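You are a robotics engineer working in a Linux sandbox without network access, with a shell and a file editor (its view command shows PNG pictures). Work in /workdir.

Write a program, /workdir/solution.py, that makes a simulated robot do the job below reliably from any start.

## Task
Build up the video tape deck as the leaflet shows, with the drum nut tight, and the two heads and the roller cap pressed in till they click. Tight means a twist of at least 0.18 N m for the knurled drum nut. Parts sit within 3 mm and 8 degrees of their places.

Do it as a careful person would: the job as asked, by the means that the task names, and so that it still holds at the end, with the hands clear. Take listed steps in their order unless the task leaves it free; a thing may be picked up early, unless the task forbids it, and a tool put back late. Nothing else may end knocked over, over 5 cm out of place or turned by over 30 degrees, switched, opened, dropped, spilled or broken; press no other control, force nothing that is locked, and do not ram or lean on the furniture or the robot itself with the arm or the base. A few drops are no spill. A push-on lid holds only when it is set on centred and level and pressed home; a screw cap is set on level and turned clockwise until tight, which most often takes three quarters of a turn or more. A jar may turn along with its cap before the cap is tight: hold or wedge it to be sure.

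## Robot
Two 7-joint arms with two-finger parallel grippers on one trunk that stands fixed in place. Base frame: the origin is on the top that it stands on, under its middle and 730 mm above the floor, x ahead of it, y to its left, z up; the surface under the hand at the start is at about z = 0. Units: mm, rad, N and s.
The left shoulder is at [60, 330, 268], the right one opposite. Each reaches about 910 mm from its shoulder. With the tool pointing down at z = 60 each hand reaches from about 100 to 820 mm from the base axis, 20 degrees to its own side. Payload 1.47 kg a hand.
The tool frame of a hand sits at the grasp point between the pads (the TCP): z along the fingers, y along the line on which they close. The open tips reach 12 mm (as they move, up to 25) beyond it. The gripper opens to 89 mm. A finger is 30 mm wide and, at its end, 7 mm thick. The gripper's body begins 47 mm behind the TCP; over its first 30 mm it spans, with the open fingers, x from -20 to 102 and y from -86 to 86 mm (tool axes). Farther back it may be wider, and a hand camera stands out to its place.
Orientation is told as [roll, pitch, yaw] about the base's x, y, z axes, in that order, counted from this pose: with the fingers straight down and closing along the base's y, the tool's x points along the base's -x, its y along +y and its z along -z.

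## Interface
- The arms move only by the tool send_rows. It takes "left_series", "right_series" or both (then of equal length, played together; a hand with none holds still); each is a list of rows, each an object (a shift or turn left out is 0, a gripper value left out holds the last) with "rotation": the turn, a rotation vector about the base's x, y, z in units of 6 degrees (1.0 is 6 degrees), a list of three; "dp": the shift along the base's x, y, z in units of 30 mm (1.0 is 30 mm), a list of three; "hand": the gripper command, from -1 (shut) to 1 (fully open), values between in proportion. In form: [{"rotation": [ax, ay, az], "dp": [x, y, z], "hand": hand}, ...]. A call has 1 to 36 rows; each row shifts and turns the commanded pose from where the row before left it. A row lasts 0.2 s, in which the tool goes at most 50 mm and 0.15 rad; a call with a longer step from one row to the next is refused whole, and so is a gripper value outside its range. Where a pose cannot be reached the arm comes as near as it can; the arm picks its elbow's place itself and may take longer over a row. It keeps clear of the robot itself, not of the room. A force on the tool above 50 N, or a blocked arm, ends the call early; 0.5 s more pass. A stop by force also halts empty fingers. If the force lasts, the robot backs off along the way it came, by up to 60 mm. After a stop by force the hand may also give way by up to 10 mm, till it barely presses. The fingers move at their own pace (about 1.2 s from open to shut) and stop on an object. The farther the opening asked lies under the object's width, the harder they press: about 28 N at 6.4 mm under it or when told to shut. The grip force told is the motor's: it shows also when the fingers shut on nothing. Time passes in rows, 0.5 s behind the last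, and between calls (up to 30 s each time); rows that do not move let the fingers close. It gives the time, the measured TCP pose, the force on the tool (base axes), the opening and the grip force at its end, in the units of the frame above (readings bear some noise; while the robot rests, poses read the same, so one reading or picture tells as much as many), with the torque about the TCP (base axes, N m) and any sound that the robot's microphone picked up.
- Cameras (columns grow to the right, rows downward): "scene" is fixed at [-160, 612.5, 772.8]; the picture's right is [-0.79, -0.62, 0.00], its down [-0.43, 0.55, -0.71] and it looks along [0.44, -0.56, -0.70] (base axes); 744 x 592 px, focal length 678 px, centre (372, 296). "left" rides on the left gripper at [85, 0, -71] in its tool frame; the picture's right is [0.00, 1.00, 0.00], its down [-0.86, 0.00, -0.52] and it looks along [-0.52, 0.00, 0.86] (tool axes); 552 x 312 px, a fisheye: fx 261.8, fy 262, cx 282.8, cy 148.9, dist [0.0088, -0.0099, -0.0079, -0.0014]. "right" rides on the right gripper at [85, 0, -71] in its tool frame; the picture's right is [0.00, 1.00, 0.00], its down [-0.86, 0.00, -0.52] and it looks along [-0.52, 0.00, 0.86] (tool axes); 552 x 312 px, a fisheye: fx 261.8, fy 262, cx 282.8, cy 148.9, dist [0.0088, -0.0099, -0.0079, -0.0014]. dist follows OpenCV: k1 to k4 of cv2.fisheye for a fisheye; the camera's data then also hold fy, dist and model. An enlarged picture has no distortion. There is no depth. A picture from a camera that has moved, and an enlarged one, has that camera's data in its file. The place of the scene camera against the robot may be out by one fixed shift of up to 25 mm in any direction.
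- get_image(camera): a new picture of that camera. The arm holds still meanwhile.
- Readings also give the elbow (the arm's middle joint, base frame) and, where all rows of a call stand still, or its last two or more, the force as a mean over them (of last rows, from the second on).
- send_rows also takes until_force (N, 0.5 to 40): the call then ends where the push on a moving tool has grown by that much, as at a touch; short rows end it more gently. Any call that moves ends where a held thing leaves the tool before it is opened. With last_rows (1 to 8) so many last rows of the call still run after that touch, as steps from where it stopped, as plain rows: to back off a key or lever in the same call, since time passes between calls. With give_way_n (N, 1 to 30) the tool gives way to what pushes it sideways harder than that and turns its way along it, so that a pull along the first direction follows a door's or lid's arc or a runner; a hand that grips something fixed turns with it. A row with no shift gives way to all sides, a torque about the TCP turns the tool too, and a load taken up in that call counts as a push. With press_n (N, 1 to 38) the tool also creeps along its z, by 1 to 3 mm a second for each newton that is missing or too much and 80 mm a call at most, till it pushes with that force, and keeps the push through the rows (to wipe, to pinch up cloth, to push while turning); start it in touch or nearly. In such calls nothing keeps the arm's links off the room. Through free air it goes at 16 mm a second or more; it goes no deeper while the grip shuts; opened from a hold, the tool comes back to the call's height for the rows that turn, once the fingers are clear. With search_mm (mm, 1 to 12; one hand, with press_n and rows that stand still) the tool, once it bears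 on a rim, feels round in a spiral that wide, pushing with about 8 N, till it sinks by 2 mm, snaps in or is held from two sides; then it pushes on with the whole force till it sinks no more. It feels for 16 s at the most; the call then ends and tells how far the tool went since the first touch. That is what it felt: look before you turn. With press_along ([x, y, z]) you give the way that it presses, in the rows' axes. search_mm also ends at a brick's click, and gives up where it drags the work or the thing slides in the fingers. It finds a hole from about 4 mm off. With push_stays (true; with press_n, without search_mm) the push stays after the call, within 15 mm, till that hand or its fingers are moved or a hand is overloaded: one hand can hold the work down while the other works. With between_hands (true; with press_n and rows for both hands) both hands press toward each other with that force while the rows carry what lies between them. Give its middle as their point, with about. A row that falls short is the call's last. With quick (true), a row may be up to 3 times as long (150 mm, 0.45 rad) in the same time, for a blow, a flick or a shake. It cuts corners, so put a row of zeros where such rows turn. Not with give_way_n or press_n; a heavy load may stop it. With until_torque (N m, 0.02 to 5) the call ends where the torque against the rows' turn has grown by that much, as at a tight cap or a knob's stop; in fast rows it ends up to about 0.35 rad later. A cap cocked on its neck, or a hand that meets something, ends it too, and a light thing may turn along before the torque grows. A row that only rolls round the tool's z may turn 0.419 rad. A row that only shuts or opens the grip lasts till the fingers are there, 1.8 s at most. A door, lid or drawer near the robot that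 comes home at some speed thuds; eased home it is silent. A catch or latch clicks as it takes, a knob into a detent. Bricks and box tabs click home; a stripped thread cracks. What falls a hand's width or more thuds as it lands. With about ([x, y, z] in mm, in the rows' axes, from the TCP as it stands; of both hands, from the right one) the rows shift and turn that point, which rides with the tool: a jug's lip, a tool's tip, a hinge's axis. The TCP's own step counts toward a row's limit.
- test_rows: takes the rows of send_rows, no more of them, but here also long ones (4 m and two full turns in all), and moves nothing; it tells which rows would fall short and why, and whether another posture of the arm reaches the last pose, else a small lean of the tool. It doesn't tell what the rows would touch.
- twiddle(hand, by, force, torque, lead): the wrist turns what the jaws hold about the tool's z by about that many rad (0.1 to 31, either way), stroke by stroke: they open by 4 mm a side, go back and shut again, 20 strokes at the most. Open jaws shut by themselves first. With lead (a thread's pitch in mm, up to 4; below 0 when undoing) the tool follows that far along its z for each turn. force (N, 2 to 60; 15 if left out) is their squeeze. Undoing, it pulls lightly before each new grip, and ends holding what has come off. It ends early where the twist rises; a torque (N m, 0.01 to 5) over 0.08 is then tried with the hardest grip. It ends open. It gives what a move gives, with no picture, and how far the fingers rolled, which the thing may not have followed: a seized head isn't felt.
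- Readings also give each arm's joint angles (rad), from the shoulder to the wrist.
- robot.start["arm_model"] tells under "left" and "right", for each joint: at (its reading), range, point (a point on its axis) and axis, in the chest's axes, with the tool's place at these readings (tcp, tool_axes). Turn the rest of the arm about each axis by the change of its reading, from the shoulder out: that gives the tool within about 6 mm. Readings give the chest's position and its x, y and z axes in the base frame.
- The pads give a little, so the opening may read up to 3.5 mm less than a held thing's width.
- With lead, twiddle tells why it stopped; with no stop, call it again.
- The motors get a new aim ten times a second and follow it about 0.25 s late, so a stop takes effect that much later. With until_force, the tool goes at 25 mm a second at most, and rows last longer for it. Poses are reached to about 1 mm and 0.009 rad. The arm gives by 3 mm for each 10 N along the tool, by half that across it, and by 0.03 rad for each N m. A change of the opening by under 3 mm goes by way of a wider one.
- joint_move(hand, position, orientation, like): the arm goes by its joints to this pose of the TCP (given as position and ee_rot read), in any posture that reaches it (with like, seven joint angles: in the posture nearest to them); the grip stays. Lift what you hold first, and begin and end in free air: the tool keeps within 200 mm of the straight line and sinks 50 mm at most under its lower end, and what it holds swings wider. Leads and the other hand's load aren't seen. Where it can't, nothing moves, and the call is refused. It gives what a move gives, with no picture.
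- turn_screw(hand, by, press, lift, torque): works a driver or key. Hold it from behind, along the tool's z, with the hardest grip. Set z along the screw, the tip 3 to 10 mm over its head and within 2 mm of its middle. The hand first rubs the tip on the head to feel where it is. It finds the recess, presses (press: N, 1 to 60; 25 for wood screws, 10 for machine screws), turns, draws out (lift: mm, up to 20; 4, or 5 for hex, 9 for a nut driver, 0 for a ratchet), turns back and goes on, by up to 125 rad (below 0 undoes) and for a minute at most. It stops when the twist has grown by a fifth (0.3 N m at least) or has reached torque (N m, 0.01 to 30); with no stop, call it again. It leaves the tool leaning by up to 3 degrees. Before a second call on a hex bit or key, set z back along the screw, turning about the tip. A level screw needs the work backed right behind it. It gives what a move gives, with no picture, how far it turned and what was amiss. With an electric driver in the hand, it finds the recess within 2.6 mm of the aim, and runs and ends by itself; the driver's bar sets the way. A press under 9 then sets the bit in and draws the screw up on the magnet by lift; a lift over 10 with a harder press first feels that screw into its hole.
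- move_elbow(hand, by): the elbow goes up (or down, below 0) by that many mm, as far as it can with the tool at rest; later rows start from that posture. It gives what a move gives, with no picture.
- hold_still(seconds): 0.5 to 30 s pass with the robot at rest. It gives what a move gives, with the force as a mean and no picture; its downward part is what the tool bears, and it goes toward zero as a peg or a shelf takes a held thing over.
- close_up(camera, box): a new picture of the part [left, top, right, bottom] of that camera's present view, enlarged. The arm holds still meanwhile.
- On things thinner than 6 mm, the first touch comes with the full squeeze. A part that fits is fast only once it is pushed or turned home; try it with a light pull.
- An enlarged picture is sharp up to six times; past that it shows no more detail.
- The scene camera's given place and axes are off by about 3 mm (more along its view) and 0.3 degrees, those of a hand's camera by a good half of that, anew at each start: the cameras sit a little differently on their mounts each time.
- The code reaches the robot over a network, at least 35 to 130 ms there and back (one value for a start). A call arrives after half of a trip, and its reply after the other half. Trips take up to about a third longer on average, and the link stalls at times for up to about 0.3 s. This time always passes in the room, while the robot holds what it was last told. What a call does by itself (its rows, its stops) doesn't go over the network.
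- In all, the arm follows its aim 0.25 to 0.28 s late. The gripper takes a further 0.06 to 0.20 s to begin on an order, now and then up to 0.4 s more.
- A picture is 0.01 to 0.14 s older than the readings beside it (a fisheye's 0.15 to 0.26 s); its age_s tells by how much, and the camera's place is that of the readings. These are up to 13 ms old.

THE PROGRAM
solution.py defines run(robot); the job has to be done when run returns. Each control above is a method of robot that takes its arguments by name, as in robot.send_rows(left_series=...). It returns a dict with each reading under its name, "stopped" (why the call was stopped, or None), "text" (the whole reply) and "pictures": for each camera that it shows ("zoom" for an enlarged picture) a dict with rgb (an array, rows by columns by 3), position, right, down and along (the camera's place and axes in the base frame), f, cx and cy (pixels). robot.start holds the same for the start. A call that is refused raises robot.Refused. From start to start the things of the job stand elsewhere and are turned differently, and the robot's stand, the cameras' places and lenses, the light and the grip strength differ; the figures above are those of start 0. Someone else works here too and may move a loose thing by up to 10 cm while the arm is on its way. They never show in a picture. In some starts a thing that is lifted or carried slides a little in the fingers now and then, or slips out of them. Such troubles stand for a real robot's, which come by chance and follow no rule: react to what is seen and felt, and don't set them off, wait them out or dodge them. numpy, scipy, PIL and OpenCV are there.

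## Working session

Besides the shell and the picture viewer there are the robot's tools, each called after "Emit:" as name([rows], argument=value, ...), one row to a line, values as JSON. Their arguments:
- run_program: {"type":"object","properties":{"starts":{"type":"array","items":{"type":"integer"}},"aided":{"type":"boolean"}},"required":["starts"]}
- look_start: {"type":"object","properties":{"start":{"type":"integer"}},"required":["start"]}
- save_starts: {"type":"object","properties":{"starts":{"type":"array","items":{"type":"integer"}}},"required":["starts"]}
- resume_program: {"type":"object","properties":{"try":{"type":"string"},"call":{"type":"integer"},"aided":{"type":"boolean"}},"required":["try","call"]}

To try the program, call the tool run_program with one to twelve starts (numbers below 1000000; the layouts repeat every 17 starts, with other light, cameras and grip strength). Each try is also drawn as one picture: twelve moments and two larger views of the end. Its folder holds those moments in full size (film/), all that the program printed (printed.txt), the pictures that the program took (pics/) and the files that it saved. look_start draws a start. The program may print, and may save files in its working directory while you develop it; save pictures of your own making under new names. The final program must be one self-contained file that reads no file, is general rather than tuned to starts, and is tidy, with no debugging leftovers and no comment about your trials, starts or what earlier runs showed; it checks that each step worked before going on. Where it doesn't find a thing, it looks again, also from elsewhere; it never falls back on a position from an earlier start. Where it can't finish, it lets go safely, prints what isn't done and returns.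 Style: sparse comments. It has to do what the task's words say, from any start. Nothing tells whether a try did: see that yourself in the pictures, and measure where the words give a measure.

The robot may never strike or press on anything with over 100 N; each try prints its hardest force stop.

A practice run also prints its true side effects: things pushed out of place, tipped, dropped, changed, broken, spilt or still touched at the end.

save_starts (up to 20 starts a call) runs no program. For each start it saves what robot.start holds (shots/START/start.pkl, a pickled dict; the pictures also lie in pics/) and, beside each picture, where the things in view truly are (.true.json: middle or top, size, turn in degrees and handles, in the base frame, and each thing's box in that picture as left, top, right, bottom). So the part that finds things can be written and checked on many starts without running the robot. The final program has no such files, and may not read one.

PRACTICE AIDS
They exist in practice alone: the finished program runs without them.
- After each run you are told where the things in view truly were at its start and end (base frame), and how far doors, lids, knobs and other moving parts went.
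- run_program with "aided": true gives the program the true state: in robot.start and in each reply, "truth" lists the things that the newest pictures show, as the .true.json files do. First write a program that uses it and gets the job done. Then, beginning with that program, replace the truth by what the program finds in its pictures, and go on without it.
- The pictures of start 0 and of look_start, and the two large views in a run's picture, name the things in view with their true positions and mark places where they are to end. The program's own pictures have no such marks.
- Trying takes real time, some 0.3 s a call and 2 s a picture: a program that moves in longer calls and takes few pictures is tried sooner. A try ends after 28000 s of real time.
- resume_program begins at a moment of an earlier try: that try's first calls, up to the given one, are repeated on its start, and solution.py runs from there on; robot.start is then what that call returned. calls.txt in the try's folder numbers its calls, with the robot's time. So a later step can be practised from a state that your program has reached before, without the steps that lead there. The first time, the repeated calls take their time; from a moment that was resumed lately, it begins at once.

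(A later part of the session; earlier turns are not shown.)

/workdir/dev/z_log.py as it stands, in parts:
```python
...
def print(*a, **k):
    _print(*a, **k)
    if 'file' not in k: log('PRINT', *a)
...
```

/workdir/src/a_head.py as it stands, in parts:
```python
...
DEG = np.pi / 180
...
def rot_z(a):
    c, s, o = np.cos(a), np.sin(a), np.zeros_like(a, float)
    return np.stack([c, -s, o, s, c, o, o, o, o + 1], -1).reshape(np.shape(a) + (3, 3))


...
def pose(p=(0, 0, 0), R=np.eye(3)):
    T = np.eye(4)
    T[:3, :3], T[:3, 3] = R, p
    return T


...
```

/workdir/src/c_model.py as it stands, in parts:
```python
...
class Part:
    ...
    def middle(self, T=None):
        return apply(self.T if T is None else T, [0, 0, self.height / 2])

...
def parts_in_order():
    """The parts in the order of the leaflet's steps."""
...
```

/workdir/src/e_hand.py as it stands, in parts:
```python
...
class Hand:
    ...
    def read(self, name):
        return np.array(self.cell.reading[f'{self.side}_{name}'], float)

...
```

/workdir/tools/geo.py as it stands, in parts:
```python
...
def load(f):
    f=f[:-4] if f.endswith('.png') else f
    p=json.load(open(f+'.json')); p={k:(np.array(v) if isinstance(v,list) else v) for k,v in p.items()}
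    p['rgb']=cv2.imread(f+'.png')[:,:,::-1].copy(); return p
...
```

Emit:
run_program(starts=[140,141,142,143,144,145,146,147,148,149])

```text
start 140: the program ran to its end; ended at 1696 s after 931 calls; force stops 0; side effects: none; picture: runs/034_start140/film.png
truly, at the start (base frame, mm): video tape deck middle [394.0, 14.0, 42.0], turned -82.0 degrees; large white gear middle [415.0, -224.0, 19.0], turned 139.0 degrees; small blue gear middle [211.0, -337.0, 19.0], turned 71.0 degrees; grey reel table middle [488.0, -424.0, 20.0], turned -149.0 degrees; black reel table middle [367.0, -311.0, 22.0], turned -109.0 degrees; orange clutch wheel middle [321.0, -177.0, 17.0], turned 57.0 degrees; dull lower drum middle [249.0, 235.0, 18.0], turned -164.0 degrees; green-topped head drum middle [421.0, 435.0, 13.0], turned 40.0 degrees; white guide roller middle [333.0, 296.0, 22.0], turned -170.0 degrees; white guide roller middle [318.0, 381.0, 22.0], turned 12.0 degrees; rubber pinch roller middle [180.0, 2.0, 11.0], turned 157.0 degrees; knurled drum nut middle [580.0, 267.0, 7.0], turned -179.0 degrees; red erase head middle [240.0, 342.0, 24.0], turned 38.0 degrees; silver sound head middle [274.0, 436.0, 15.0], turned -155.0 degrees; yellow roller cap middle [243.0, -204.0, 15.0], turned 112.0 degrees; parts carton middle [343.0, 563.0, 343.0], turned 170.0 degrees
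truly, at the end (base frame, mm): video tape deck middle [394.0, 14.0, 42.0], turned -82.0 degrees; large white gear middle [409.0, -77.0, 47.0], turned 166.0 degrees; small blue gear middle [363.0, -83.0, 47.0], turned -104.0 degrees; grey reel table middle [327.0, 77.0, 50.0], turned -105.0 degrees; black reel table middle [339.0, -12.0, 50.0], turned -40.0 degrees; orange clutch wheel middle [333.0, 33.0, 47.0], turned 90.0 degrees; dull lower drum middle [439.0, 43.0, 49.0], turned 158.0 degrees; green-topped head drum middle [439.0, 42.0, 66.0], turned 52.0 degrees; white guide roller middle [412.0, -13.0, 52.0], turned -135.0 degrees; white guide roller middle [405.0, 90.0, 52.0], turned -74.0 degrees; rubber pinch roller middle [476.0, -79.0, 50.0], turned -150.0 degrees; knurled drum nut middle [438.0, 43.0, 81.0], turned 139.0 degrees; red erase head middle [440.0, 130.0, 49.0], turned 98.0 degrees; silver sound head middle [474.0, -25.0, 49.0], turned 98.0 degrees; yellow roller cap middle [476.0, -79.0, 68.0], turned -179.0 degrees; parts carton middle [343.0, 563.0, 343.0], turned 170.0 degrees
head drum: stopped (left hand): the held thing left the tool
guide roller: it is not seen in the hand
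guide roller: it is not seen in the hand
guide roller: it is not seen on its seat
the deck is built

start 141: the program ran to its end; ended at 1758 s after 955 calls; force stops 0; side effects: none; picture: runs/034_start141/film.png
truly, at the start (base frame, mm): video tape deck middle [268.0, -44.0, 42.0], turned -144.0 degrees; large white gear middle [465.0, -360.0, 19.0], turned -11.0 degrees; small blue gear middle [219.0, -484.0, 10.0], turned 110.0 degrees; grey reel table middle [283.0, -265.0, 22.0], turned 18.0 degrees; black reel table middle [584.0, -353.0, 13.0], turned 62.0 degrees; orange clutch wheel middle [165.0, -313.0, 17.0], turned 134.0 degrees; dull lower drum middle [195.0, 321.0, 18.0], turned 32.0 degrees; green-topped head drum middle [459.0, 321.0, 17.0], turned -138.0 degrees; white guide roller middle [375.0, 130.0, 7.0], turned 158.0 degrees; white guide roller middle [409.0, 180.0, 22.0], turned 98.0 degrees; rubber pinch roller middle [355.0, -468.0, 10.0], turned 3.0 degrees; knurled drum nut middle [240.0, 152.0, 16.0], turned 77.0 degrees; red erase head middle [271.0, 357.0, 24.0], turned -12.0 degrees; silver sound head middle [459.0, 396.0, 15.0], turned -96.0 degrees; yellow roller cap middle [445.0, -235.0, 15.0], turned 159.0 degrees; thick copper wire spool middle [413.0, 516.0, 345.0], turned 87.0 degrees
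truly, at the end (base frame, mm): video tape deck middle [268.0, -44.0, 42.0], turned -144.0 degrees; large white gear middle [194.0, -100.0, 47.0], turned -28.0 degrees; small blue gear middle [167.0, -63.0, 47.0], turned -34.0 degrees; grey reel table middle [291.0, 45.0, 50.0], turned 54.0 degrees; black reel table middle [219.0, -8.0, 50.0], turned -155.0 degrees; orange clutch wheel middle [255.0, 19.0, 47.0], turned -121.0 degrees; dull lower drum middle [314.0, -69.0, 49.0], turned 113.0 degrees; green-topped head drum middle [314.0, -70.0, 66.0], turned 153.0 degrees; white guide roller middle [252.0, -73.0, 52.0], turned -92.0 degrees; white guide roller middle [340.0, -18.0, 52.0], turned 59.0 degrees; rubber pinch roller middle [224.0, -160.0, 50.0], turned -160.0 degrees; knurled drum nut middle [314.0, -70.0, 81.0], turned -160.0 degrees; red erase head middle [391.0, -30.0, 49.0], turned -144.0 degrees; silver sound head middle [271.0, -133.0, 49.0], turned -144.0 degrees; yellow roller cap middle [224.0, -160.0, 68.0], turned 90.0 degrees; parts carton middle [293.0, 513.0, 343.0], turned 170.0 degrees
sound head: it is no longer where it was
large gear: stopped (right hand): the held thing left the tool
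the deck is built

start 142: the program ran to its end; ended at 1493 s after 779 calls; force stops 0; side effects: none; picture: runs/034_start142/film.png
truly, at the start (base frame, mm): video tape deck middle [403.0, 4.0, 42.0], turned -91.0 degrees; large white gear middle [456.0, -241.0, 19.0], turned -53.0 degrees; small blue gear middle [253.0, -213.0, 17.0], turned 143.0 degrees; grey reel table middle [186.0, -150.0, 13.0], turned -84.0 degrees; black reel table middle [242.0, -413.0, 22.0], turned 53.0 degrees; orange clutch wheel middle [176.0, 17.0, 10.0], turned -105.0 degrees; dull lower drum middle [426.0, 225.0, 18.0], turned 154.0 degrees; green-topped head drum middle [317.0, 324.0, 17.0], turned -149.0 degrees; white guide roller middle [487.0, 217.0, 22.0], turned 90.0 degrees; white guide roller middle [185.0, 161.0, 13.0], turned -36.0 degrees; rubber pinch roller middle [269.0, -309.0, 20.0], turned -67.0 degrees; knurled drum nut middle [183.0, 215.0, 7.0], turned 158.0 degrees; red erase head middle [202.0, 313.0, 7.0], turned -113.0 degrees; silver sound head middle [259.0, 152.0, 15.0], turned -151.0 degrees; yellow roller cap middle [471.0, -407.0, 15.0], turned 69.0 degrees; parts carton middle [343.0, 563.0, 343.0], turned 170.0 degrees
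truly, at the end (base frame, mm): video tape deck middle [403.0, 4.0, 42.0], turned -91.0 degrees; large white gear middle [403.0, -88.0, 47.0], turned -39.0 degrees; small blue gear middle [356.0, -87.0, 47.0], turned 124.0 degrees; grey reel table middle [346.0, 78.0, 50.0], turned 125.0 degrees; black reel table middle [345.0, -13.0, 50.0], turned 126.0 degrees; orange clutch wheel middle [346.0, 32.0, 47.0], turned -111.0 degrees; dull lower drum middle [452.0, 25.0, 49.0], turned 137.0 degrees; green-topped head drum middle [451.0, 25.0, 66.0], turned 165.0 degrees; white guide roller middle [416.0, -27.0, 52.0], turned 31.0 degrees; white guide roller middle [427.0, 77.0, 52.0], turned 7.0 degrees; rubber pinch roller middle [468.0, -102.0, 50.0], turned -53.0 degrees; knurled drum nut middle [451.0, 25.0, 81.0], turned -119.0 degrees; red erase head middle [467.0, 110.0, 49.0], turned -92.0 degrees; silver sound head middle [476.0, -48.0, 50.0], turned -91.0 degrees; yellow roller cap middle [468.0, -102.0, 68.0], turned 144.0 degrees; parts carton middle [343.0, 563.0, 343.0], turned 170.0 degrees
erase head: it is no longer where it was
the deck is built

start 143: the program ran to its end; ended at 1490 s after 830 calls; force stops 0; side effects: none; picture: runs/034_start143/film.png
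truly, at the start (base frame, mm): video tape deck middle [228.0, -29.0, 42.0], turned -3.0 degrees; large white gear middle [500.0, -415.0, 15.0], turned -80.0 degrees; small blue gear middle [166.0, -253.0, 17.0], turned -103.0 degrees; grey reel table middle [305.0, -251.0, 22.0], turned -61.0 degrees; black reel table middle [307.0, -366.0, 22.0], turned 79.0 degrees; orange clutch wheel middle [248.0, -480.0, 14.0], turned 132.0 degrees; dull lower drum middle [462.0, 355.0, 18.0], turned 32.0 degrees; green-topped head drum middle [281.0, 380.0, 17.0], turned 150.0 degrees; white guide roller middle [192.0, 116.0, 13.0], turned 60.0 degrees; white guide roller middle [234.0, 302.0, 22.0], turned 91.0 degrees; rubber pinch roller middle [346.0, -174.0, 11.0], turned -132.0 degrees; knurled drum nut middle [334.0, 183.0, 16.0], turned 83.0 degrees; red erase head middle [220.0, 178.0, 24.0], turned 138.0 degrees; silver sound head middle [515.0, 218.0, 15.0], turned 38.0 degrees; yellow roller cap middle [422.0, -494.0, 6.0], turned 102.0 degrees; thick copper wire spool middle [413.0, 516.0, 345.0], turned 87.0 degrees
truly, at the end (base frame, mm): video tape deck middle [228.0, -29.0, 42.0], turned -3.0 degrees; large white gear middle [320.0, -31.0, 47.0], turned 38.0 degrees; small blue gear middle [318.0, -77.0, 47.0], turned -13.0 degrees; grey reel table middle [153.0, -84.0, 50.0], turned 38.0 degrees; black reel table middle [243.0, -88.0, 50.0], turned 93.0 degrees; orange clutch wheel middle [198.0, -86.0, 47.0], turned 9.0 degrees; dull lower drum middle [208.0, 19.0, 49.0], turned -15.0 degrees; green-topped head drum middle [208.0, 19.0, 66.0], turned 132.0 degrees; white guide roller middle [258.0, -16.0, 52.0], turned 121.0 degrees; white guide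 roller middle [155.0, -4.0, 52.0], turned 163.0 degrees; rubber pinch roller middle [335.0, 35.0, 50.0], turned -48.0 degrees; knurled drum nut middle [208.0, 20.0, 81.0], turned 13.0 degrees; red erase head middle [123.0, 37.0, 49.0], turned 177.0 degrees; silver sound head middle [281.0, 43.0, 49.0], turned -3.0 degrees; yellow roller cap middle [335.0, 34.0, 68.0], turned -111.0 degrees; parts carton middle [293.0, 513.0, 343.0], turned 170.0 degrees
pinch roller: it is no longer where it was
black reel: the right arm finds no free way
black reel: the right arm finds no free way
the deck is built

start 144: the program ran to its end; ended at 1417 s after 743 calls; force stops 0; side effects: none; picture: runs/034_start144/film.png
truly, at the start (base frame, mm): video tape deck middle [296.0, -12.0, 42.0], turned -10.0 degrees; large white gear middle [569.0, -475.0, 10.0], turned -117.0 degrees; small blue gear middle [464.0, -306.0, 19.0], turned 124.0 degrees; grey reel table middle [357.0, -483.0, 18.0], turned -145.0 degrees; black reel table middle [358.0, -341.0, 22.0], turned -37.0 degrees; orange clutch wheel middle [320.0, -231.0, 15.0], turned -105.0 degrees; dull lower drum middle [358.0, 316.0, 18.0], turned 3.0 degrees; green-topped head drum middle [522.0, 245.0, 17.0], turned 105.0 degrees; white guide roller middle [333.0, 245.0, 22.0], turned 112.0 degrees; white guide roller middle [544.0, 379.0, 13.0], turned -4.0 degrees; rubber pinch roller middle [463.0, -183.0, 11.0], turned 13.0 degrees; knurled drum nut middle [215.0, 283.0, 7.0], turned -88.0 degrees; red erase head middle [252.0, 151.0, 24.0], turned -11.0 degrees; silver sound head middle [361.0, 395.0, 15.0], turned 43.0 degrees; yellow roller cap middle [170.0, -449.0, 6.0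], turned -22.0 degrees; parts carton middle [343.0, 513.0, 343.0], turned 170.0 degrees
truly, at the end (base frame, mm): video tape deck middle [296.0, -12.0, 42.0], turned -10.0 degrees; large white gear middle [387.0, -25.0, 47.0], turned -47.0 degrees; small blue gear middle [379.0, -71.0, 47.0], turned 159.0 degrees; grey reel table middle [215.0, -57.0, 50.0], turned -79.0 degrees; black reel table middle [303.0, -72.0, 50.0], turned -17.0 degrees; orange clutch wheel middle [259.0, -64.0, 47.0], turned -86.0 degrees; dull lower drum middle [282.0, 39.0, 49.0], turned -37.0 degrees; green-topped head drum middle [282.0, 39.0, 66.0], turned 95.0 degrees; white guide roller middle [328.0, -3.0, 52.0], turned 87.0 degrees; white guide roller middle [226.0, 22.0, 52.0], turned -119.0 degrees; rubber pinch roller middle [410.0, 38.0, 50.0], turned -176.0 degrees; knurled drum nut middle [282.0, 39.0, 81.0], turned -76.0 degrees; red erase head middle [200.0, 67.0, 49.0], turned -10.0 degrees; silver sound head middle [357.0, 53.0, 49.0], turned 170.0 degrees; yellow roller cap middle [410.0, 38.0, 68.0], turned 120.0 degrees; cell charger plug middle [230.0, 500.0, 327.0], turned -180.0 degrees
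clutch wheel: stopped (right hand): the held thing left the tool
the deck is built

start 145: the program ran to its end; ended at 1351 s after 705 calls; force stops 0; side effects: none; picture: runs/034_start145/film.png
truly, at the start (base frame, mm): video tape deck middle [335.0, -8.0, 42.0], turned -12.0 degrees; large white gear middle [512.0, -245.0, 17.0], turned 84.0 degrees; small blue gear middle [496.0, -321.0, 19.0], turned -145.0 degrees; grey reel table middle [420.0, -182.0, 21.0], turned 102.0 degrees; black reel table middle [431.0, -282.0, 22.0], turned -169.0 degrees; orange clutch wheel middle [214.0, -272.0, 19.0], turned 104.0 degrees; dull lower drum middle [214.0, 234.0, 18.0], turned -149.0 degrees; green-topped head drum middle [557.0, 305.0, 8.0], turned 85.0 degrees; white guide roller middle [267.0, 341.0, 22.0], turned 155.0 degrees; white guide roller middle [416.0, 321.0, 22.0], turned -81.0 degrees; rubber pinch roller middle [338.0, -167.0, 11.0], turned 115.0 degrees; knurled drum nut middle [326.0, 224.0, 16.0], turned -84.0 degrees; red erase head middle [212.0, 387.0, 24.0], turned 25.0 degrees; silver sound head middle [431.0, 234.0, 24.0], turned 87.0 degrees; yellow roller cap middle [237.0, -446.0, 6.0], turned -28.0 degrees; parts carton middle [343.0, 563.0, 343.0], turned 170.0 degrees
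truly, at the end (base frame, mm): video tape deck middle [335.0, -8.0, 42.0], turned -12.0 degrees; large white gear middle [425.0, -26.0, 47.0], turned -174.0 degrees; small blue gear middle [415.0, -70.0, 47.0], turned -112.0 degrees; grey reel table middle [253.0, -49.0, 50.0], turned 161.0 degrees; black reel table middle [341.0, -68.0, 50.0], turned -121.0 degrees; orange clutch wheel middle [296.0, -58.0, 47.0], turned 151.0 degrees; dull lower drum middle [324.0, 44.0, 49.0], turned -56.0 degrees; green-topped head drum middle [324.0, 44.0, 66.0], turned 58.0 degrees; white guide roller middle [367.0, 0.0, 52.0], turned -36.0 degrees; white guide roller middle [268.0, 29.0, 52.0], turned 147.0 degrees; rubber pinch roller middle [451.0, 37.0, 50.0], turned 71.0 degrees; knurled drum nut middle [324.0, 44.0, 81.0], turned -159.0 degrees; red erase head middle [243.0, 76.0, 49.0], turned -12.0 degrees; silver sound head middle [400.0, 54.0, 49.0], turned -12.0 degrees; yellow roller cap middle [451.0, 36.0, 68.0], turned 82.0 degrees; parts carton middle [343.0, 563.0, 343.0], turned 170.0 degrees
the deck is built

start 146: the program ran to its end; ended at 1335 s after 729 calls; force stops 0; side effects: none; picture: runs/034_start146/film.png
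truly, at the start (base frame, mm): video tape deck middle [418.0, -16.0, 42.0], turned -88.0 degrees; large white gear middle [213.0, -403.0, 19.0], turned -177.0 degrees; small blue gear middle [213.0, -191.0, 10.0], turned -72.0 degrees; grey reel table middle [450.0, -241.0, 22.0], turned -170.0 degrees; black reel table middle [476.0, -346.0, 22.0], turned 84.0 degrees; orange clutch wheel middle [197.0, 0.0, 10.0], turned -1.0 degrees; dull lower drum middle [520.0, 321.0, 18.0], turned -69.0 degrees; green-topped head drum middle [343.0, 448.0, 8.0], turned -94.0 degrees; white guide roller middle [371.0, 243.0, 22.0], turned 48.0 degrees; white guide roller middle [185.0, 370.0, 13.0], turned -17.0 degrees; rubber pinch roller middle [401.0, -186.0, 11.0], turned -58.0 degrees; knurled drum nut middle [281.0, 282.0, 16.0], turned 178.0 degrees; red erase head middle [233.0, 193.0, 24.0], turned 78.0 degrees; silver sound head middle [407.0, 300.0, 24.0], turned 114.0 degrees; yellow roller cap middle [403.0, -446.0, 6.0], turned -67.0 degrees; tape deck leaflet middle [644.0, 7.0, 133.0], turned -92.0 degrees
truly, at the end (base frame, mm): video tape deck middle [418.0, -16.0, 42.0], turned -88.0 degrees; large white gear middle [422.0, -108.0, 47.0], turned -41.0 degrees; small blue gear middle [376.0, -109.0, 47.0], turned -66.0 degrees; grey reel table middle [358.0, 55.0, 50.0], turned -154.0 degrees; black reel table middle [360.0, -35.0, 50.0], turned 131.0 degrees; orange clutch wheel middle [359.0, 10.0, 47.0], turned -44.0 degrees; dull lower drum middle [465.0, 7.0, 49.0], turned -99.0 degrees; green-topped head drum middle [465.0, 7.0, 66.0], turned 163.0 degrees; white guide roller middle [432.0, -45.0, 52.0], turned 174.0 degrees; white guide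 roller middle [438.0, 58.0, 52.0], turned 150.0 degrees; rubber pinch roller middle [489.0, -118.0, 50.0], turned -26.0 degrees; knurled drum nut middle [465.0, 7.0, 81.0], turned 113.0 degrees; red erase head middle [477.0, 94.0, 49.0], turned 92.0 degrees; silver sound head middle [493.0, -64.0, 49.0], turned 92.0 degrees; yellow roller cap middle [489.0, -118.0, 68.0], turned -37.0 degrees; parts carton middle [343.0, 563.0, 343.0], turned 170.0 degrees
the deck is built

start 147: the program ran to its end; ended at 1440 s after 765 calls; force stops 0; side effects: none; picture: runs/034_start147/film.png
truly, at the start (base frame, mm): video tape deck middle [260.0, -13.0, 42.0], turned -12.0 degrees; large white gear middle [435.0, -212.0, 19.0], turned 67.0 degrees; small blue gear middle [178.0, -293.0, 19.0], turned -156.0 degrees; grey reel table middle [272.0, -361.0, 22.0], turned 91.0 degrees; black reel table middle [176.0, -209.0, 22.0], turned 83.0 degrees; orange clutch wheel middle [344.0, -391.0, 19.0], turned 150.0 degrees; dull lower drum middle [274.0, 184.0, 16.0], turned -133.0 degrees; green-topped head drum middle [371.0, 207.0, 17.0], turned 67.0 degrees; white guide roller middle [517.0, 379.0, 13.0], turned -4.0 degrees; white guide roller middle [478.0, 21.0, 13.0], turned -157.0 degrees; rubber pinch roller middle [161.0, -351.0, 20.0], turned -75.0 degrees; knurled drum nut middle [431.0, 382.0, 16.0], turned -88.0 degrees; red erase head middle [161.0, 205.0, 9.0], turned 80.0 degrees; silver sound head middle [457.0, 275.0, 24.0], turned -86.0 degrees; yellow roller cap middle [431.0, -314.0, 15.0], turned -174.0 degrees; drum and head board middle [333.0, 305.0, 5.0], turned -88.0 degrees
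truly, at the end (base frame, mm): video tape deck middle [260.0, -13.0, 42.0], turned -12.0 degrees; large white gear middle [351.0, -29.0, 47.0], turned 116.0 degrees; small blue gear middle [342.0, -75.0, 47.0], turned -168.0 degrees; grey reel table middle [178.0, -55.0, 50.0], turned 35.0 degrees; black reel table middle [266.0, -73.0, 50.0], turned 27.0 degrees; orange clutch wheel middle [222.0, -65.0, 47.0], turned 131.0 degrees; dull lower drum middle [248.0, 38.0, 49.0], turned -145.0 degrees; green-topped head drum middle [248.0, 38.0, 66.0], turned 25.0 degrees; white guide roller middle [292.0, -6.0, 52.0], turned 162.0 degrees; white guide roller middle [192.0, 23.0, 52.0], turned -168.0 degrees; rubber pinch roller middle [375.0, 33.0, 50.0], turned -30.0 degrees; knurled drum nut middle [248.0, 38.0, 81.0], turned 123.0 degrees; red erase head middle [167.0, 69.0, 49.0], turned 168.0 degrees; silver sound head middle [324.0, 49.0, 49.0], turned 169.0 degrees; yellow roller cap middle [376.0, 33.0, 68.0], turned -50.0 degrees; insulated wire reel middle [586.0, 554.0, 333.0], turned -128.0 degrees
the deck is built

start 148: the program ran to its end; ended at 1685 s after 873 calls; force stops 0; side effects: none; picture: runs/034_start148/film.png
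truly, at the start (base frame, mm): video tape deck middle [380.0, 11.0, 42.0], turned -92.0 degrees; large white gear middle [438.0, -313.0, 19.0], turned 36.0 degrees; small blue gear middle [297.0, -411.0, 19.0], turned 173.0 degrees; grey reel table middle [225.0, -372.0, 22.0], turned 142.0 degrees; black reel table middle [187.0, -55.0, 13.0], turned 46.0 degrees; orange clutch wheel middle [476.0, -218.0, 16.0], turned 44.0 degrees; dull lower drum middle [295.0, 323.0, 18.0], turned 12.0 degrees; green-topped head drum middle [441.0, 204.0, 17.0], turned -114.0 degrees; white guide roller middle [513.0, 419.0, 13.0], turned 30.0 degrees; white guide roller middle [532.0, 255.0, 13.0], turned -70.0 degrees; rubber pinch roller middle [203.0, -240.0, 10.0], turned -97.0 degrees; knurled drum nut middle [360.0, 448.0, 7.0], turned 107.0 degrees; red erase head middle [236.0, 296.0, 24.0], turned 104.0 degrees; silver sound head middle [237.0, 169.0, 9.0], turned 136.0 degrees; yellow roller cap middle [354.0, -414.0, 15.0], turned 2.0 degrees; thick copper wire spool middle [463.0, 566.0, 345.0], turned 86.0 degrees
truly, at the end (base frame, mm): video tape deck middle [381.0, 11.0, 42.0], turned -92.0 degrees; large white gear middle [379.0, -81.0, 47.0], turned 75.0 degrees; small blue gear middle [332.0, -79.0, 47.0], turned -129.0 degrees; grey reel table middle [325.0, 85.0, 50.0], turned -11.0 degrees; black reel table middle [322.0, -5.0, 50.0], turned 44.0 degrees; orange clutch wheel middle [323.0, 40.0, 47.0], turned 64.0 degrees; dull lower drum middle [429.0, 31.0, 49.0], turned -20.0 degrees; green-topped head drum middle [429.0, 31.0, 66.0], turned -153.0 degrees; white guide roller middle [405.0, 84.0, 52.0], turned -43.0 degrees; white guide roller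 middle [393.0, -20.0, 52.0], turned 96.0 degrees; rubber pinch roller middle [445.0, -96.0, 50.0], turned 179.0 degrees; knurled drum nut middle [429.0, 31.0, 81.0], turned 34.0 degrees; red erase head middle [447.0, 117.0, 49.0], turned 87.0 degrees; silver sound head middle [453.0, -42.0, 49.0], turned 88.0 degrees; yellow roller cap middle [445.0, -95.0, 68.0], turned 74.0 degrees; parts carton middle [343.0, 563.0, 343.0], turned 170.0 degrees
head drum: stopped in row 17 (left hand): the held thing left the tool
head drum: stopped in row 8 (left hand): the held thing left the tool
pinch roller: it is not between the fingers
the deck is built

start 149: the program ran to its end; ended at 1925 s after 995 calls; force stops 0; side effects: none; picture: runs/034_start149/film.png
truly, at the start (base frame, mm): video tape deck middle [297.0, 22.0, 42.0], turned -162.0 degrees; large white gear middle [443.0, -419.0, 19.0], turned -70.0 degrees; small blue gear middle [297.0, -301.0, 19.0], turned 93.0 degrees; grey reel table middle [569.0, -281.0, 13.0], turned 75.0 degrees; black reel table middle [396.0, -285.0, 22.0], turned 142.0 degrees; orange clutch wheel middle [239.0, -303.0, 19.0], turned 15.0 degrees; dull lower drum middle [269.0, 349.0, 18.0], turned 30.0 degrees; green-topped head drum middle [250.0, 263.0, 17.0], turned 94.0 degrees; white guide roller middle [525.0, 9.0, 13.0], turned -23.0 degrees; white guide roller middle [251.0, 173.0, 7.0], turned 179.0 degrees; rubber pinch roller middle [515.0, -100.0, 11.0], turned 132.0 degrees; knurled drum nut middle [627.0, 341.0, 7.0], turned 100.0 degrees; red erase head middle [94.0, 183.0, 15.0], turned -159.0 degrees; silver sound head middle [605.0, 280.0, 15.0], turned 6.0 degrees; yellow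 roller cap middle [298.0, -423.0, 15.0], turned -16.0 degrees; thick copper wire spool middle [463.0, 566.0, 345.0], turned 86.0 degrees
truly, at the end (base frame, mm): video tape deck middle [297.0, 22.0, 42.0], turned -162.0 degrees; large white gear middle [211.0, -9.0, 47.0], turned 24.0 degrees; small blue gear middle [196.0, 34.0, 47.0], turned 51.0 degrees; grey reel table middle [348.0, 100.0, 50.0], turned 124.0 degrees; black reel table middle [262.0, 71.0, 50.0], turned -140.0 degrees; orange clutch wheel middle [304.0, 85.0, 47.0], turned 94.0 degrees; dull lower drum middle [334.0, -17.0, 49.0], turned 78.0 degrees; green-topped head drum middle [334.0, -17.0, 66.0], turned 36.0 degrees; white guide roller middle [375.0, 24.0, 52.0], turned -109.0 degrees; white guide roller middle [273.0, -1.0, 52.0], turned 88.0 degrees; rubber pinch roller middle [220.0, -76.0, 50.0], turned 150.0 degrees; knurled drum nut middle [333.0, -17.0, 81.0], turned -47.0 degrees; red erase head middle [419.0, -3.0, 49.0], turned 18.0 degrees; silver sound head middle [273.0, -64.0, 49.0], turned -161.0 degrees; yellow roller cap middle [220.0, -76.0, 68.0], turned 94.0 degrees; thick copper wire spool middle [463.0, 566.0, 345.0], turned 86.0 degrees
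head drum: it is no longer where it was
drum nut: stopped in row 11 (left hand): the held thing left the tool
drum nut: stopped (left hand): the held thing left the tool
guide roller: stopped (left hand): the held thing left the tool
the deck is built
```

```bash
cd /workdir; ls runs/034_start140 runs/034_start140/film; ls runs/034_start140/pics | tail -4; ls runs/034_start140/pics | wc -l; tail -3 runs/034_start140/calls.txt | cut -c1-200; python3 -c "
from PIL import Image; print(Image.open('runs/034_start140/film.png').size)"
```

```text
runs/034_start140:
calls.txt
film
film.png
pics
printed.txt
solution.py

runs/034_start140/film:
00_0s.png
01_51s.png
02_90s.png
03_178s.png
04_248s.png
05_388s.png
06_550s.png
07_816s.png
08_959s.png
09_1181s.png
10_1384s.png
11_1696s.png
988_zoom.json
988_zoom.png
992_zoom.json
992_zoom.png
298
927 1692.7 s hold_still
928 1692.7 s close_up
929 1696.3 s joint_move
(1280, 1000)
```

View /workdir/runs/034_start140/film.png

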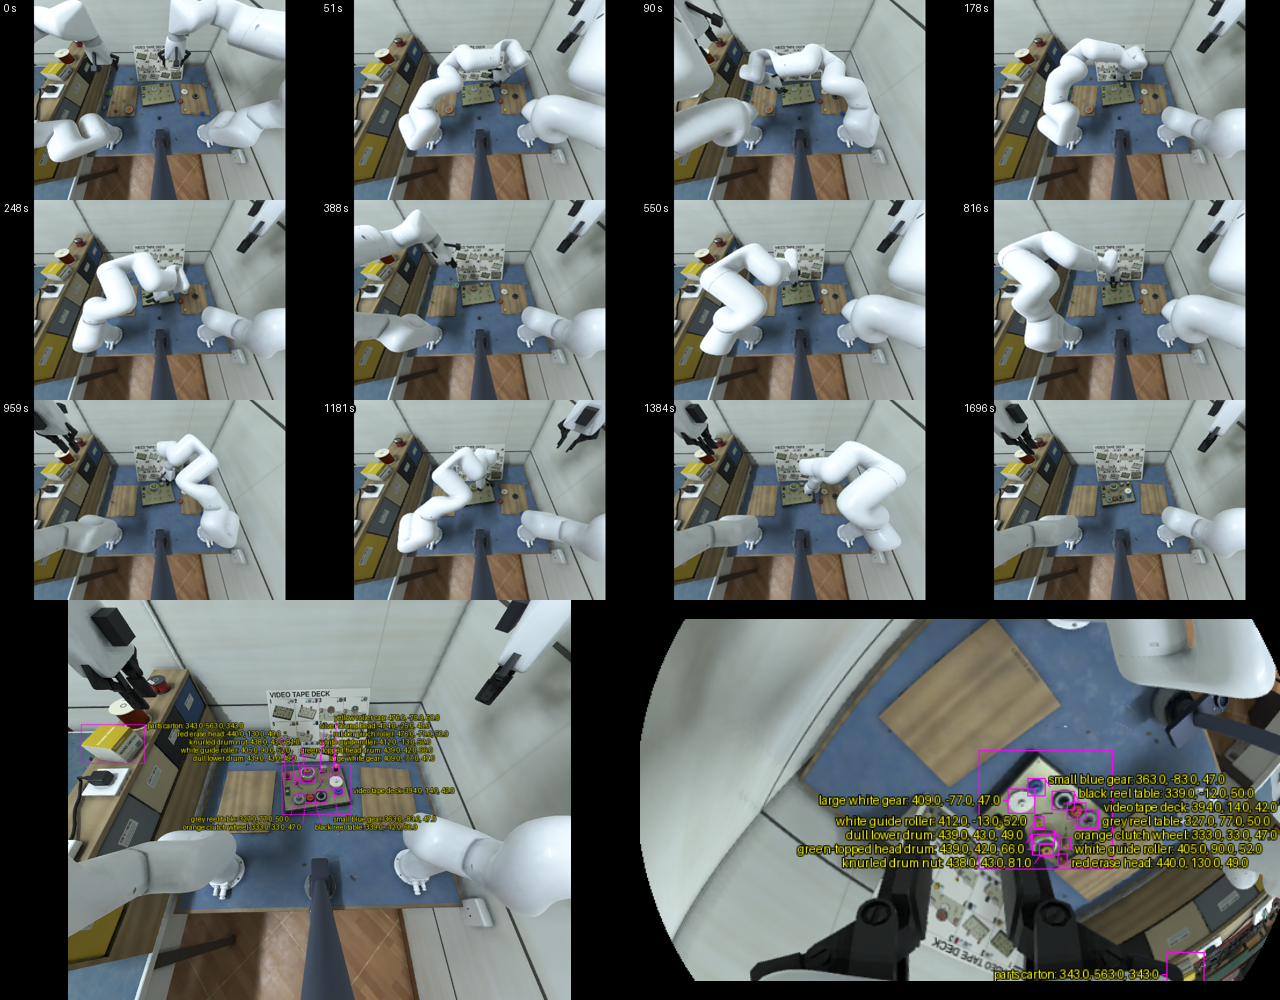

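```bash
cd /workdir && cat > tools/t_end.py <<'EOF'
import sys,glob,cv2,numpy as np
ims=[]
for d in sorted(glob.glob('/workdir/runs/%s_start*'%sys.argv[1])):
    fs=sorted(glob.glob(d+'/pics/*_zoom.png'),key=lambda f:int(f.split('/')[-1].split('_')[0]))
    im=cv2.imread(fs[-int(sys.argv[2])]); h=im.shape[0]; im=cv2.resize(im,(480,480*im.shape[0]//im.shape[1]),interpolation=cv2.INTER_AREA)
    im=cv2.copyMakeBorder(im,0,max(480-im.shape[0],0),0,0,0)[:480]; cv2.putText(im,d[-3:],(4,22),0,.8,(0,255,255),2); ims.append(im)
ims+=[0*ims[0]]*(-len(ims)%4)
cv2.imwrite('/workdir/out/m.png',np.vstack([np.hstack(ims[i:i+4]) for i in range(0,len(ims),4)]))
EOF
python3 tools/t_end.py 034 1
cat > tools/t_seat.py <<'EOF'
exec(open('/workdir/tools/lib.py').read())
names=['large gear','small gear','grey reel','black reel','clutch wheel','lower drum','head drum','guide roller','guide roller','pinch roller','drum nut','erase head','sound head','roller cap']
P=parts_in_order()
for line in sys.stdin:
    k,rest=line.split(':'); v=np.array(rest.split(),float); D=pose((v[0],v[1],0),rot_z(v[2]*DEG)); xyz=v[3:45].reshape(14,3)
    err=[min(np.linalg.norm(p.middle(D@p.seat)-x) for p in P if p.name==n) for n,x in zip(names,xyz)]
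    print(k,'worst %.1f mm (%s)'%(max(err),names[np.argmax(err)]),'heads turned',[abs((a-v[2]+90)%180-90) for a in v[45:].tolist()])
EOF
python3 tools/t_seat.py <<'EOF'
140: 394 14 -82  409 -77 47 363 -83 47 327 77 50 339 -12 50 333 33 47 439 43 49 439 42 66 412 -13 52 405 90 52 476 -79 50 438 43 81 440 130 49 474 -25 49 476 -79 68 98 98
141: 268 -44 -144 194 -100 47 167 -63 47 291 45 50 219 -8 50 255 19 47 314 -69 49 314 -70 66 252 -73 52 340 -18 52 224 -160 50 314 -70 81 391 -30 49 271 -133 49 224 -160 68 -144 -144
142: 403 4 -91 403 -88 47 356 -87 47 346 78 50 345 -13 50 346 32 47 452 25 49 451 25 66 416 -27 52 427 77 52 468 -102 50 451 25 81 467 110 49 476 -48 50 468 -102 68 -92 -91
143: 228 -29 -3 320 -31 47 318 -77 47 153 -84 50 243 -88 50 198 -86 47 208 19 49 208 19 66 258 -16 52 155 -4 52 335 35 50 208 20 81 123 37 49 281 43 49 335 34 68 177 -3
144: 296 -12 -10 387 -25 47 379 -71 47 215 -57 50 303 -72 50 259 -64 47 282 39 49 282 39 66 328 -3 52 226 22 52 410 38 50 282 39 81 200 67 49 357 53 49 410 38 68 -10 170
145: 335 -8 -12 425 -26 47 415 -70 47 253 -49 50 341 -68 50 296 -58 47 324 44 49 324 44 66 367 0 52 268 29 52 451 37 50 324 44 81 243 76 49 400 54 49 451 36 68 -12 -12
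146: 418 -16 -88 422 -108 47 376 -109 47 358 55 50 360 -35 50 359 10 47 465 7 49 465 7 66 432 -45 52 438 58 52 489 -118 50 465 7 81 477 94 49 493 -64 49 489 -118 68 92 92
147: 260 -13 -12 351 -29 47 342 -75 47 178 -55 50 266 -73 50 222 -65 47 248 38 49 248 38 66 292 -6 52 192 23 52 375 33 50 248 38 81 167 69 49 324 49 49 376 33 68 168 169
148: 381 11 -92 379 -81 47 332 -79 47 325 85 50 322 -5 50 323 40 47 429 31 49 429 31 66 405 84 52 393 -20 52 445 -96 50 429 31 81 447 117 49 453 -42 49 445 -95 68 87 88
149: 297 22 -162 211 -9 47 196 34 47 348 100 50 262 71 50 304 85 47 334 -17 49 334 -17 66 375 24 52 273 -1 52 220 -76 50 333 -17 81 419 -3 49 273 -64 49 220 -76 68 18 -161
EOF
```

```text
140 worst 1.1 mm (roller cap) heads turned [np.float64(0.0), np.float64(0.0)]
141 worst 1.2 mm (grey reel) heads turned [np.float64(0.0), np.float64(0.0)]
142 worst 1.8 mm (roller cap) heads turned [np.float64(1.0), np.float64(0.0)]
143 worst 1.6 mm (pinch roller) heads turned [np.float64(0.0), np.float64(0.0)]
144 worst 1.5 mm (roller cap) heads turned [np.float64(0.0), np.float64(0.0)]
145 worst 1.3 mm (roller cap) heads turned [np.float64(0.0), np.float64(0.0)]
146 worst 1.3 mm (small gear) heads turned [np.float64(0.0), np.float64(0.0)]
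147 worst 1.5 mm (roller cap) heads turned [np.float64(0.0), np.float64(1.0)]
148 worst 1.9 mm (small gear) heads turned [np.float64(1.0), np.float64(0.0)]
149 worst 1.8 mm (roller cap) heads turned [np.float64(0.0), np.float64(1.0)]
```

View /workdir/out/m.png

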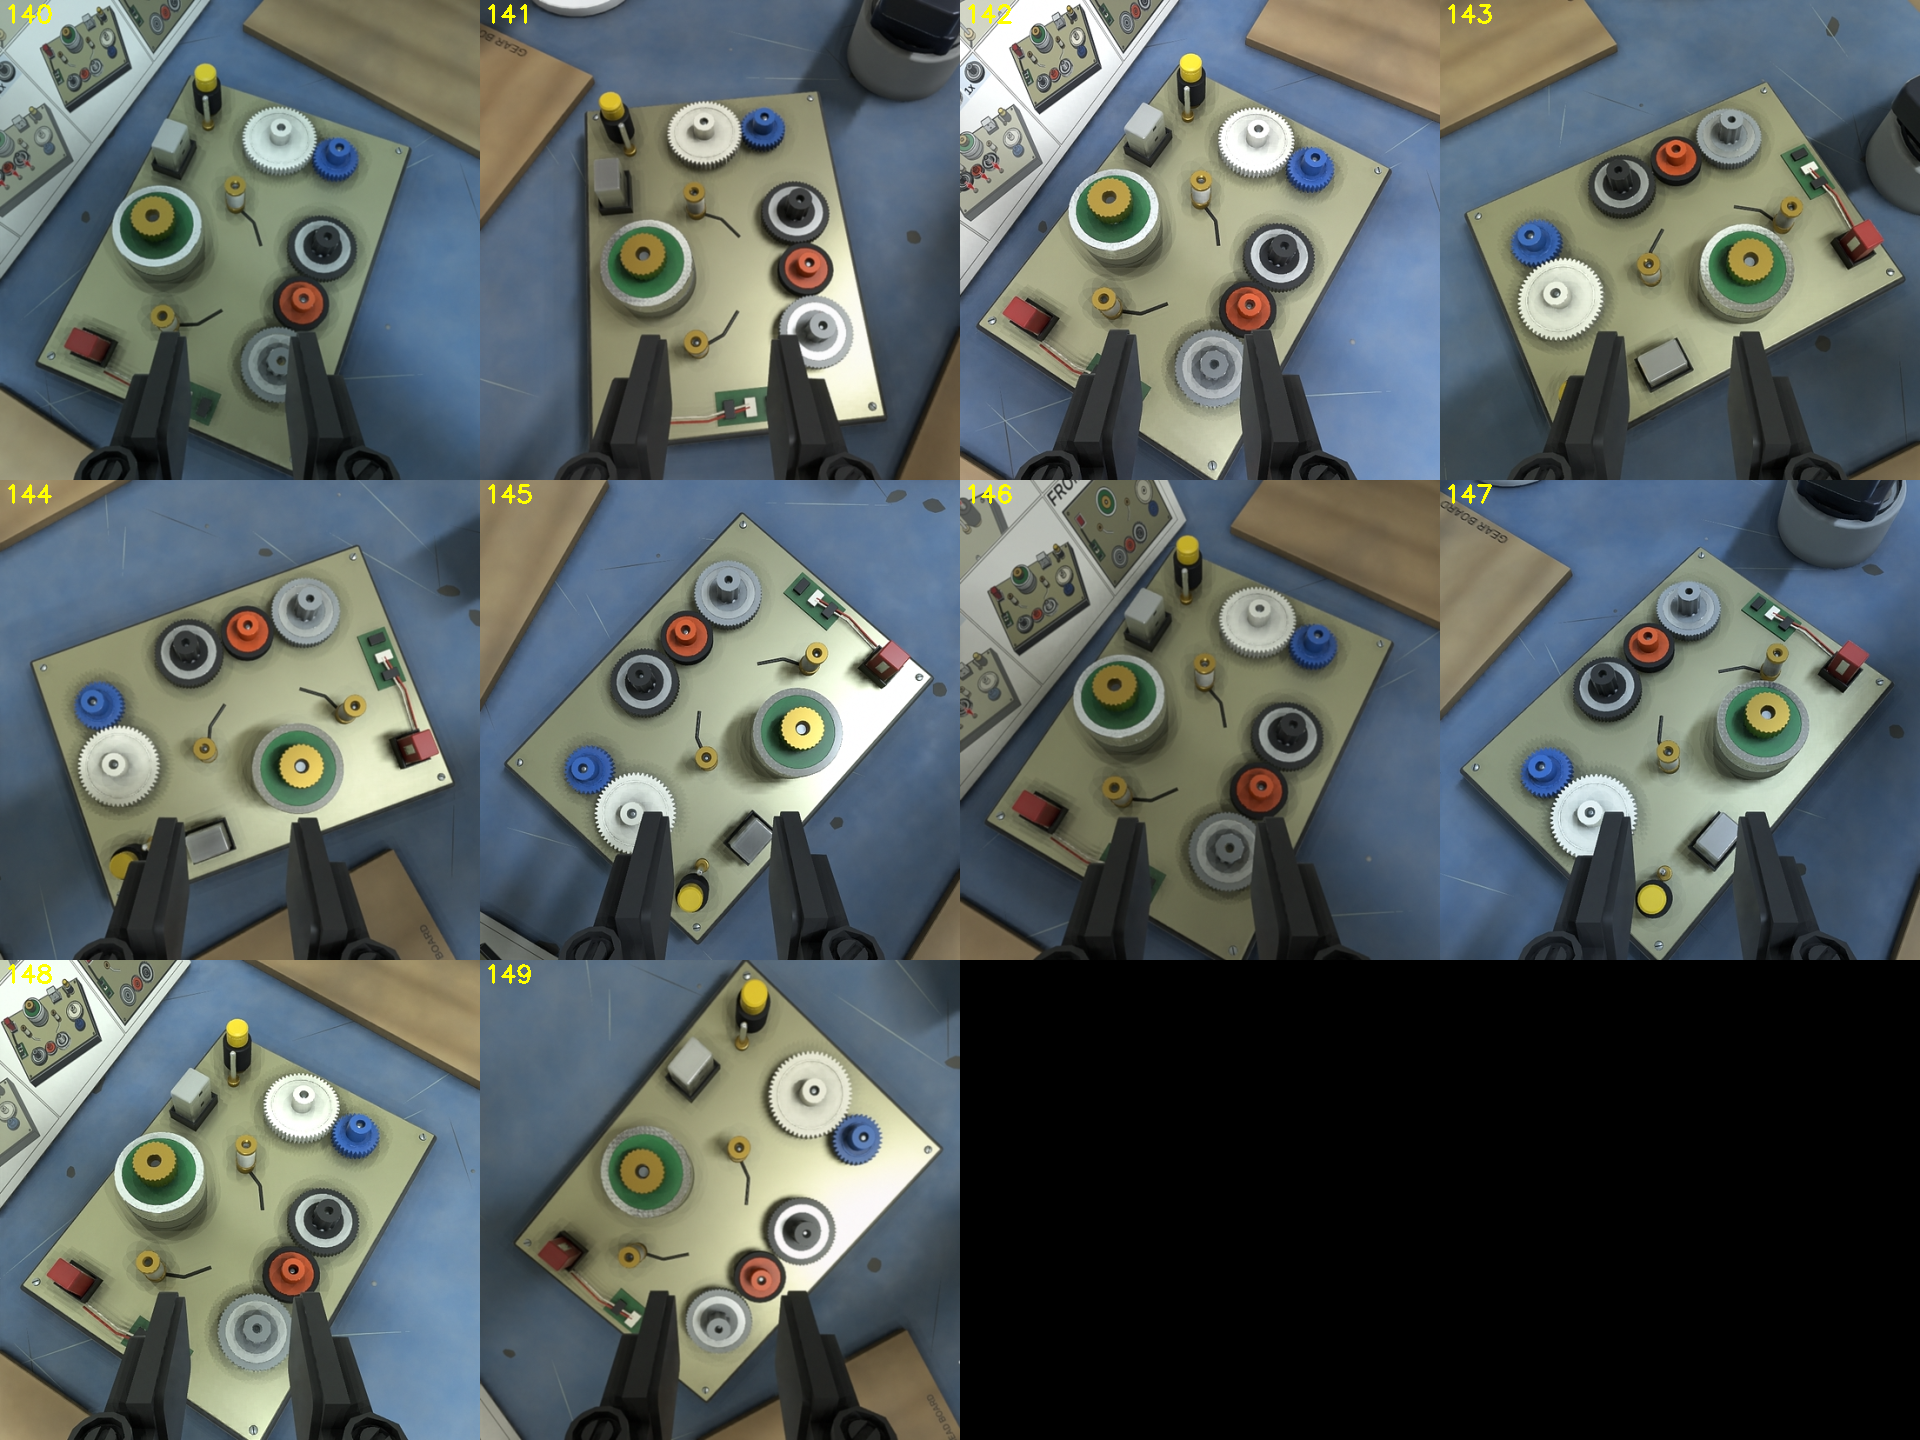

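```bash
cd /workdir && grep -h -B1 "tighten" runs/03[23]_start*/log.txt | grep -o "until_torque=[0-9.]*\|M\[[^]]*\]" | paste - - | tr '\n' ';'; echo; grep -h "   push" runs/03[23]_start*/log.txt | grep -c True; grep -h "pressed" runs/03[23]_start*/log.txt; python3 - <<'EOF'
import glob,json
d='/workdir/runs/034_start140/'
calls=[l.split() for l in open(d+'calls.txt') if l[0].isdigit()]
cu=[c for c in calls if c[-1]=='close_up']
fs=sorted(glob.glob(d+'pics/*_zoom.png'),key=lambda f:int(f.split('/')[-1].split('_')[0]))
print(len(cu),len(fs)); print([(f.split('/')[-1][:3],c[1]) for f,c in zip(fs,cu) if 900<float(c[1])<1330])
print(list(json.load(open(fs[-1][:-3]+'json'))))
EOF
```

```text
until_torque=0.27	M[0.01, 0.02, -0.12];until_torque=0.27	M[0.04, 0.0, -0.07];until_torque=0.27	M[0.05, -0.04, -0.2];until_torque=0.27	M[-0.06, 0.0, -0.08];until_torque=0.27	M[0.05, 0.03, -0.21];until_torque=0.27	M[0.11, 0.01, -0.09];until_torque=0.27	M[0.09, 0.01, -0.04];until_torque=0.27	M[0.0, -0.06, -0.14];until_torque=0.27	M[-0.14, 0.0, -0.08];until_torque=0.27	M[0.03, 0.0, -0.05];
30
   pressed False -0.8399999999999892
   pressed False 0.060000000000002274
   pressed False 0.1600000000000037
146 146
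[('512', '909.8'), ('516', '915.8'), ('519', '920.8'), ('526', '936.3'), ('534', '949.3'), ('537', '952.6'), ('549', '967.4'), ('556', '980.5'), ('559', '984.8'), ('562', '987.5'), ('565', '994.2'), ('568', '998.0'), ('578', '1017.8'), ('588', '1033.0'), ('591', '1036.7'), ('598', '1048.8'), ('601', '1052.0'), ('609', '1062.6'), ('617', '1079.7'), ('626', '1093.6'), ('630', '1098.0'), ('634', '1103.7'), ('644', '1121.6'), ('652', '1133.2'), ('659', '1150.1'), ('669', '1164.7'), ('672', '1168.1'), ('686', '1186.5'), ('690', '1191.5'), ('694', '1196.1'), ('697', '1199.8'), ('701', '1207.0'), ('704', '1212.0'), ('707', '1214.8'), ('710', '1220.2'), ('713', '1224.8'), ('719', '1239.5'), ('728', '1251.9'), ('739', '1275.1'), ('742', '1280.3'), ('750', '1299.3'), ('757', '1311.3'), ('761', '1315.1'), ('771', '1329.8')]
['position', 'right', 'down', 'along', 'f', 'cx', 'cy', 'age_s']
```

```bash
cd /workdir && cat dev/z_probe.py; grep -n -B9 -A3 "   tighten" runs/033_start213/log.txt | cut -c1-250; grep -n -B1 "   tighten" runs/032_start296/log.txt runs/032_start229/log.txt | cut -c1-150
```

```text
import json
def log(*a): pass
def run(robot):
    job = Job(robot); job.draw_in(); hand = job.use(job.hands[0]); out = open('probe.txt', 'w'); n = 0
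    for yaw in range(0, 360, 30):
        R0 = rot_z(yaw * DEG) @ DOWN
        try: hand.travel(hand.free_options([pose((290, 300, 170), R0)]))
        except Trouble as e: print(yaw, e); continue
        for w in (25, 70):
            hand.grip(w)
            for tilt in (0, 20, 40, 60):
                for z in (35, 65):
                    R = rot_y(tilt * DEG) @ R0; T = hand.tool; az = 15 * DEG
                    R = rot_z(-az) @ rot_y(tilt * DEG) @ rot_z(az) @ R0
                    d = np.array([np.cos(az), -np.sin(az), 0])
                    p0 = np.array([60, 330, z]) + 230 * d; p1 = p0 - 190 * d
                    rows = [{'dp': ((p0 - T[:3, 3]) / 30).tolist(), 'rotation': (turn_vector(R @ T[:3, :3].T) / (6 * DEG)).tolist()}, {'dp': (-d * 65 / 30).tolist()}] + [{'dp': (-d * 3 / 30).tolist()}] * 34
                    try: r = robot.test_rows(left_series=rows)
                    except robot.Refused as e: print(e); continue
                    if n < 2: print({k: v for k, v in r.items() if k != 'pictures' and 'text' in k}); print(list(r))
                    n += 1
                    print(json.dumps(dict(yaw=yaw, w=hand.width, tilt=tilt, z=z, R=R.tolist(), d=d.tolist(), q=hand.q.tolist(), text=r['text'])), file=out, flush=True)
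402-  #366 757s send_rows left_series=1 -> [324.0, 44.2, 104.0] F[-0.5, -0.5, 0.0] M[0.01, -0.01, 0.0] w34.2 g0 
403-  #367 758s send_rows left_series=2 -> [323.8, 43.1, 104.1] F[0.4, 0.6, 1.1] M[0.0, 0.03, -0.02] w27.0 g28 
404-  #368 764s send_rows left_series=29 until_torque=0.1 -> [323.4, 44.4, 103.5] F[-0.3, 0.0, 0.8] M[0.0, -0.01, -0.09] w27.0 g28 stopped in row 28 (left hand): the torque grew by the amount asked; the commanded pose is now the measured one
405-   stop at stroke 18 height 0
406-  #369 766s send_rows left_series=2 -> [323.4, 44.4, 103.5] F[0.8, 0.4, 0.3] M[-0.01, 0.01, 0.01] w34.0 g0 
407-  #370 769s send_rows left_series=14 -> [324.0, 44.1, 103.8] F[0.5, -0.2, 0.1] M[0.04, 0.02, -0.01] w34.0 g0 
408-  #371 770s send_rows left_series=1 -> [323.8, 44.0, 103.7] F[0.5, 0.1, -0.6] M[0.03, -0.01, -0.04] w34.0 g0 
409-  #372 771s send_rows left_series=2 -> [323.8, 44.0, 103.7] F[0.9, -0.9, 0.1] M[0.01, 0.0, -0.01] w27.0 g28 
410-  #373 779s send_rows left_series=35 until_torque=0.27 -> [323.5, 43.9, 103.8] F[1.4, -0.3, -0.6] M[0.0, -0.06, -0.14] w25.7 g28 stopped in row 20 (left hand): the torque grew by the amount asked; the commanded pose is now the measured one
411:   tighten 0.27 stopped in row 20 (left hand): the torque grew by the amount asked; the commanded pose is now the measured one -0.6525501335619222
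412-  #374 780s send_rows left_series=2 -> [323.5, 43.9, 103.7] F[0.3, -0.1, 0.5] M[-0.01, 0.02, 0.0] w40.2 g0 
413-  #375 782s send_rows left_series=5 until_force=12 -> [323.3, 44.1, 128.2] F[0.2, 0.4, 0.5] M[0.0, 0.07, 0.0] w40.2 g0 
414->> confirm drum nut
runs/032_start296/log.txt-427-  #387 793s send_rows left_series=35 until_torque=0.27 -> [207.7, 18.8, 103.6] F[-0.5, 0.8, 0.0] M[0.11, 0.01, -0.09] w2
runs/032_start296/log.txt:428:   tighten 0.27 stopped in row 14 (left hand): the torque grew by the amount asked; the commanded pose is now the measur
--
runs/032_start229/log.txt-408-  #367 771s send_rows right_series=35 until_torque=0.27 -> [282.3, 39.2, 107.7] F[0.3, -0.4, -0.3] M[-0.06, 0.0, -0.08] 
runs/032_start229/log.txt:409:   tighten 0.27 stopped in row 12 (right hand): the torque grew by the amount asked; the commanded pose is now the measu
```

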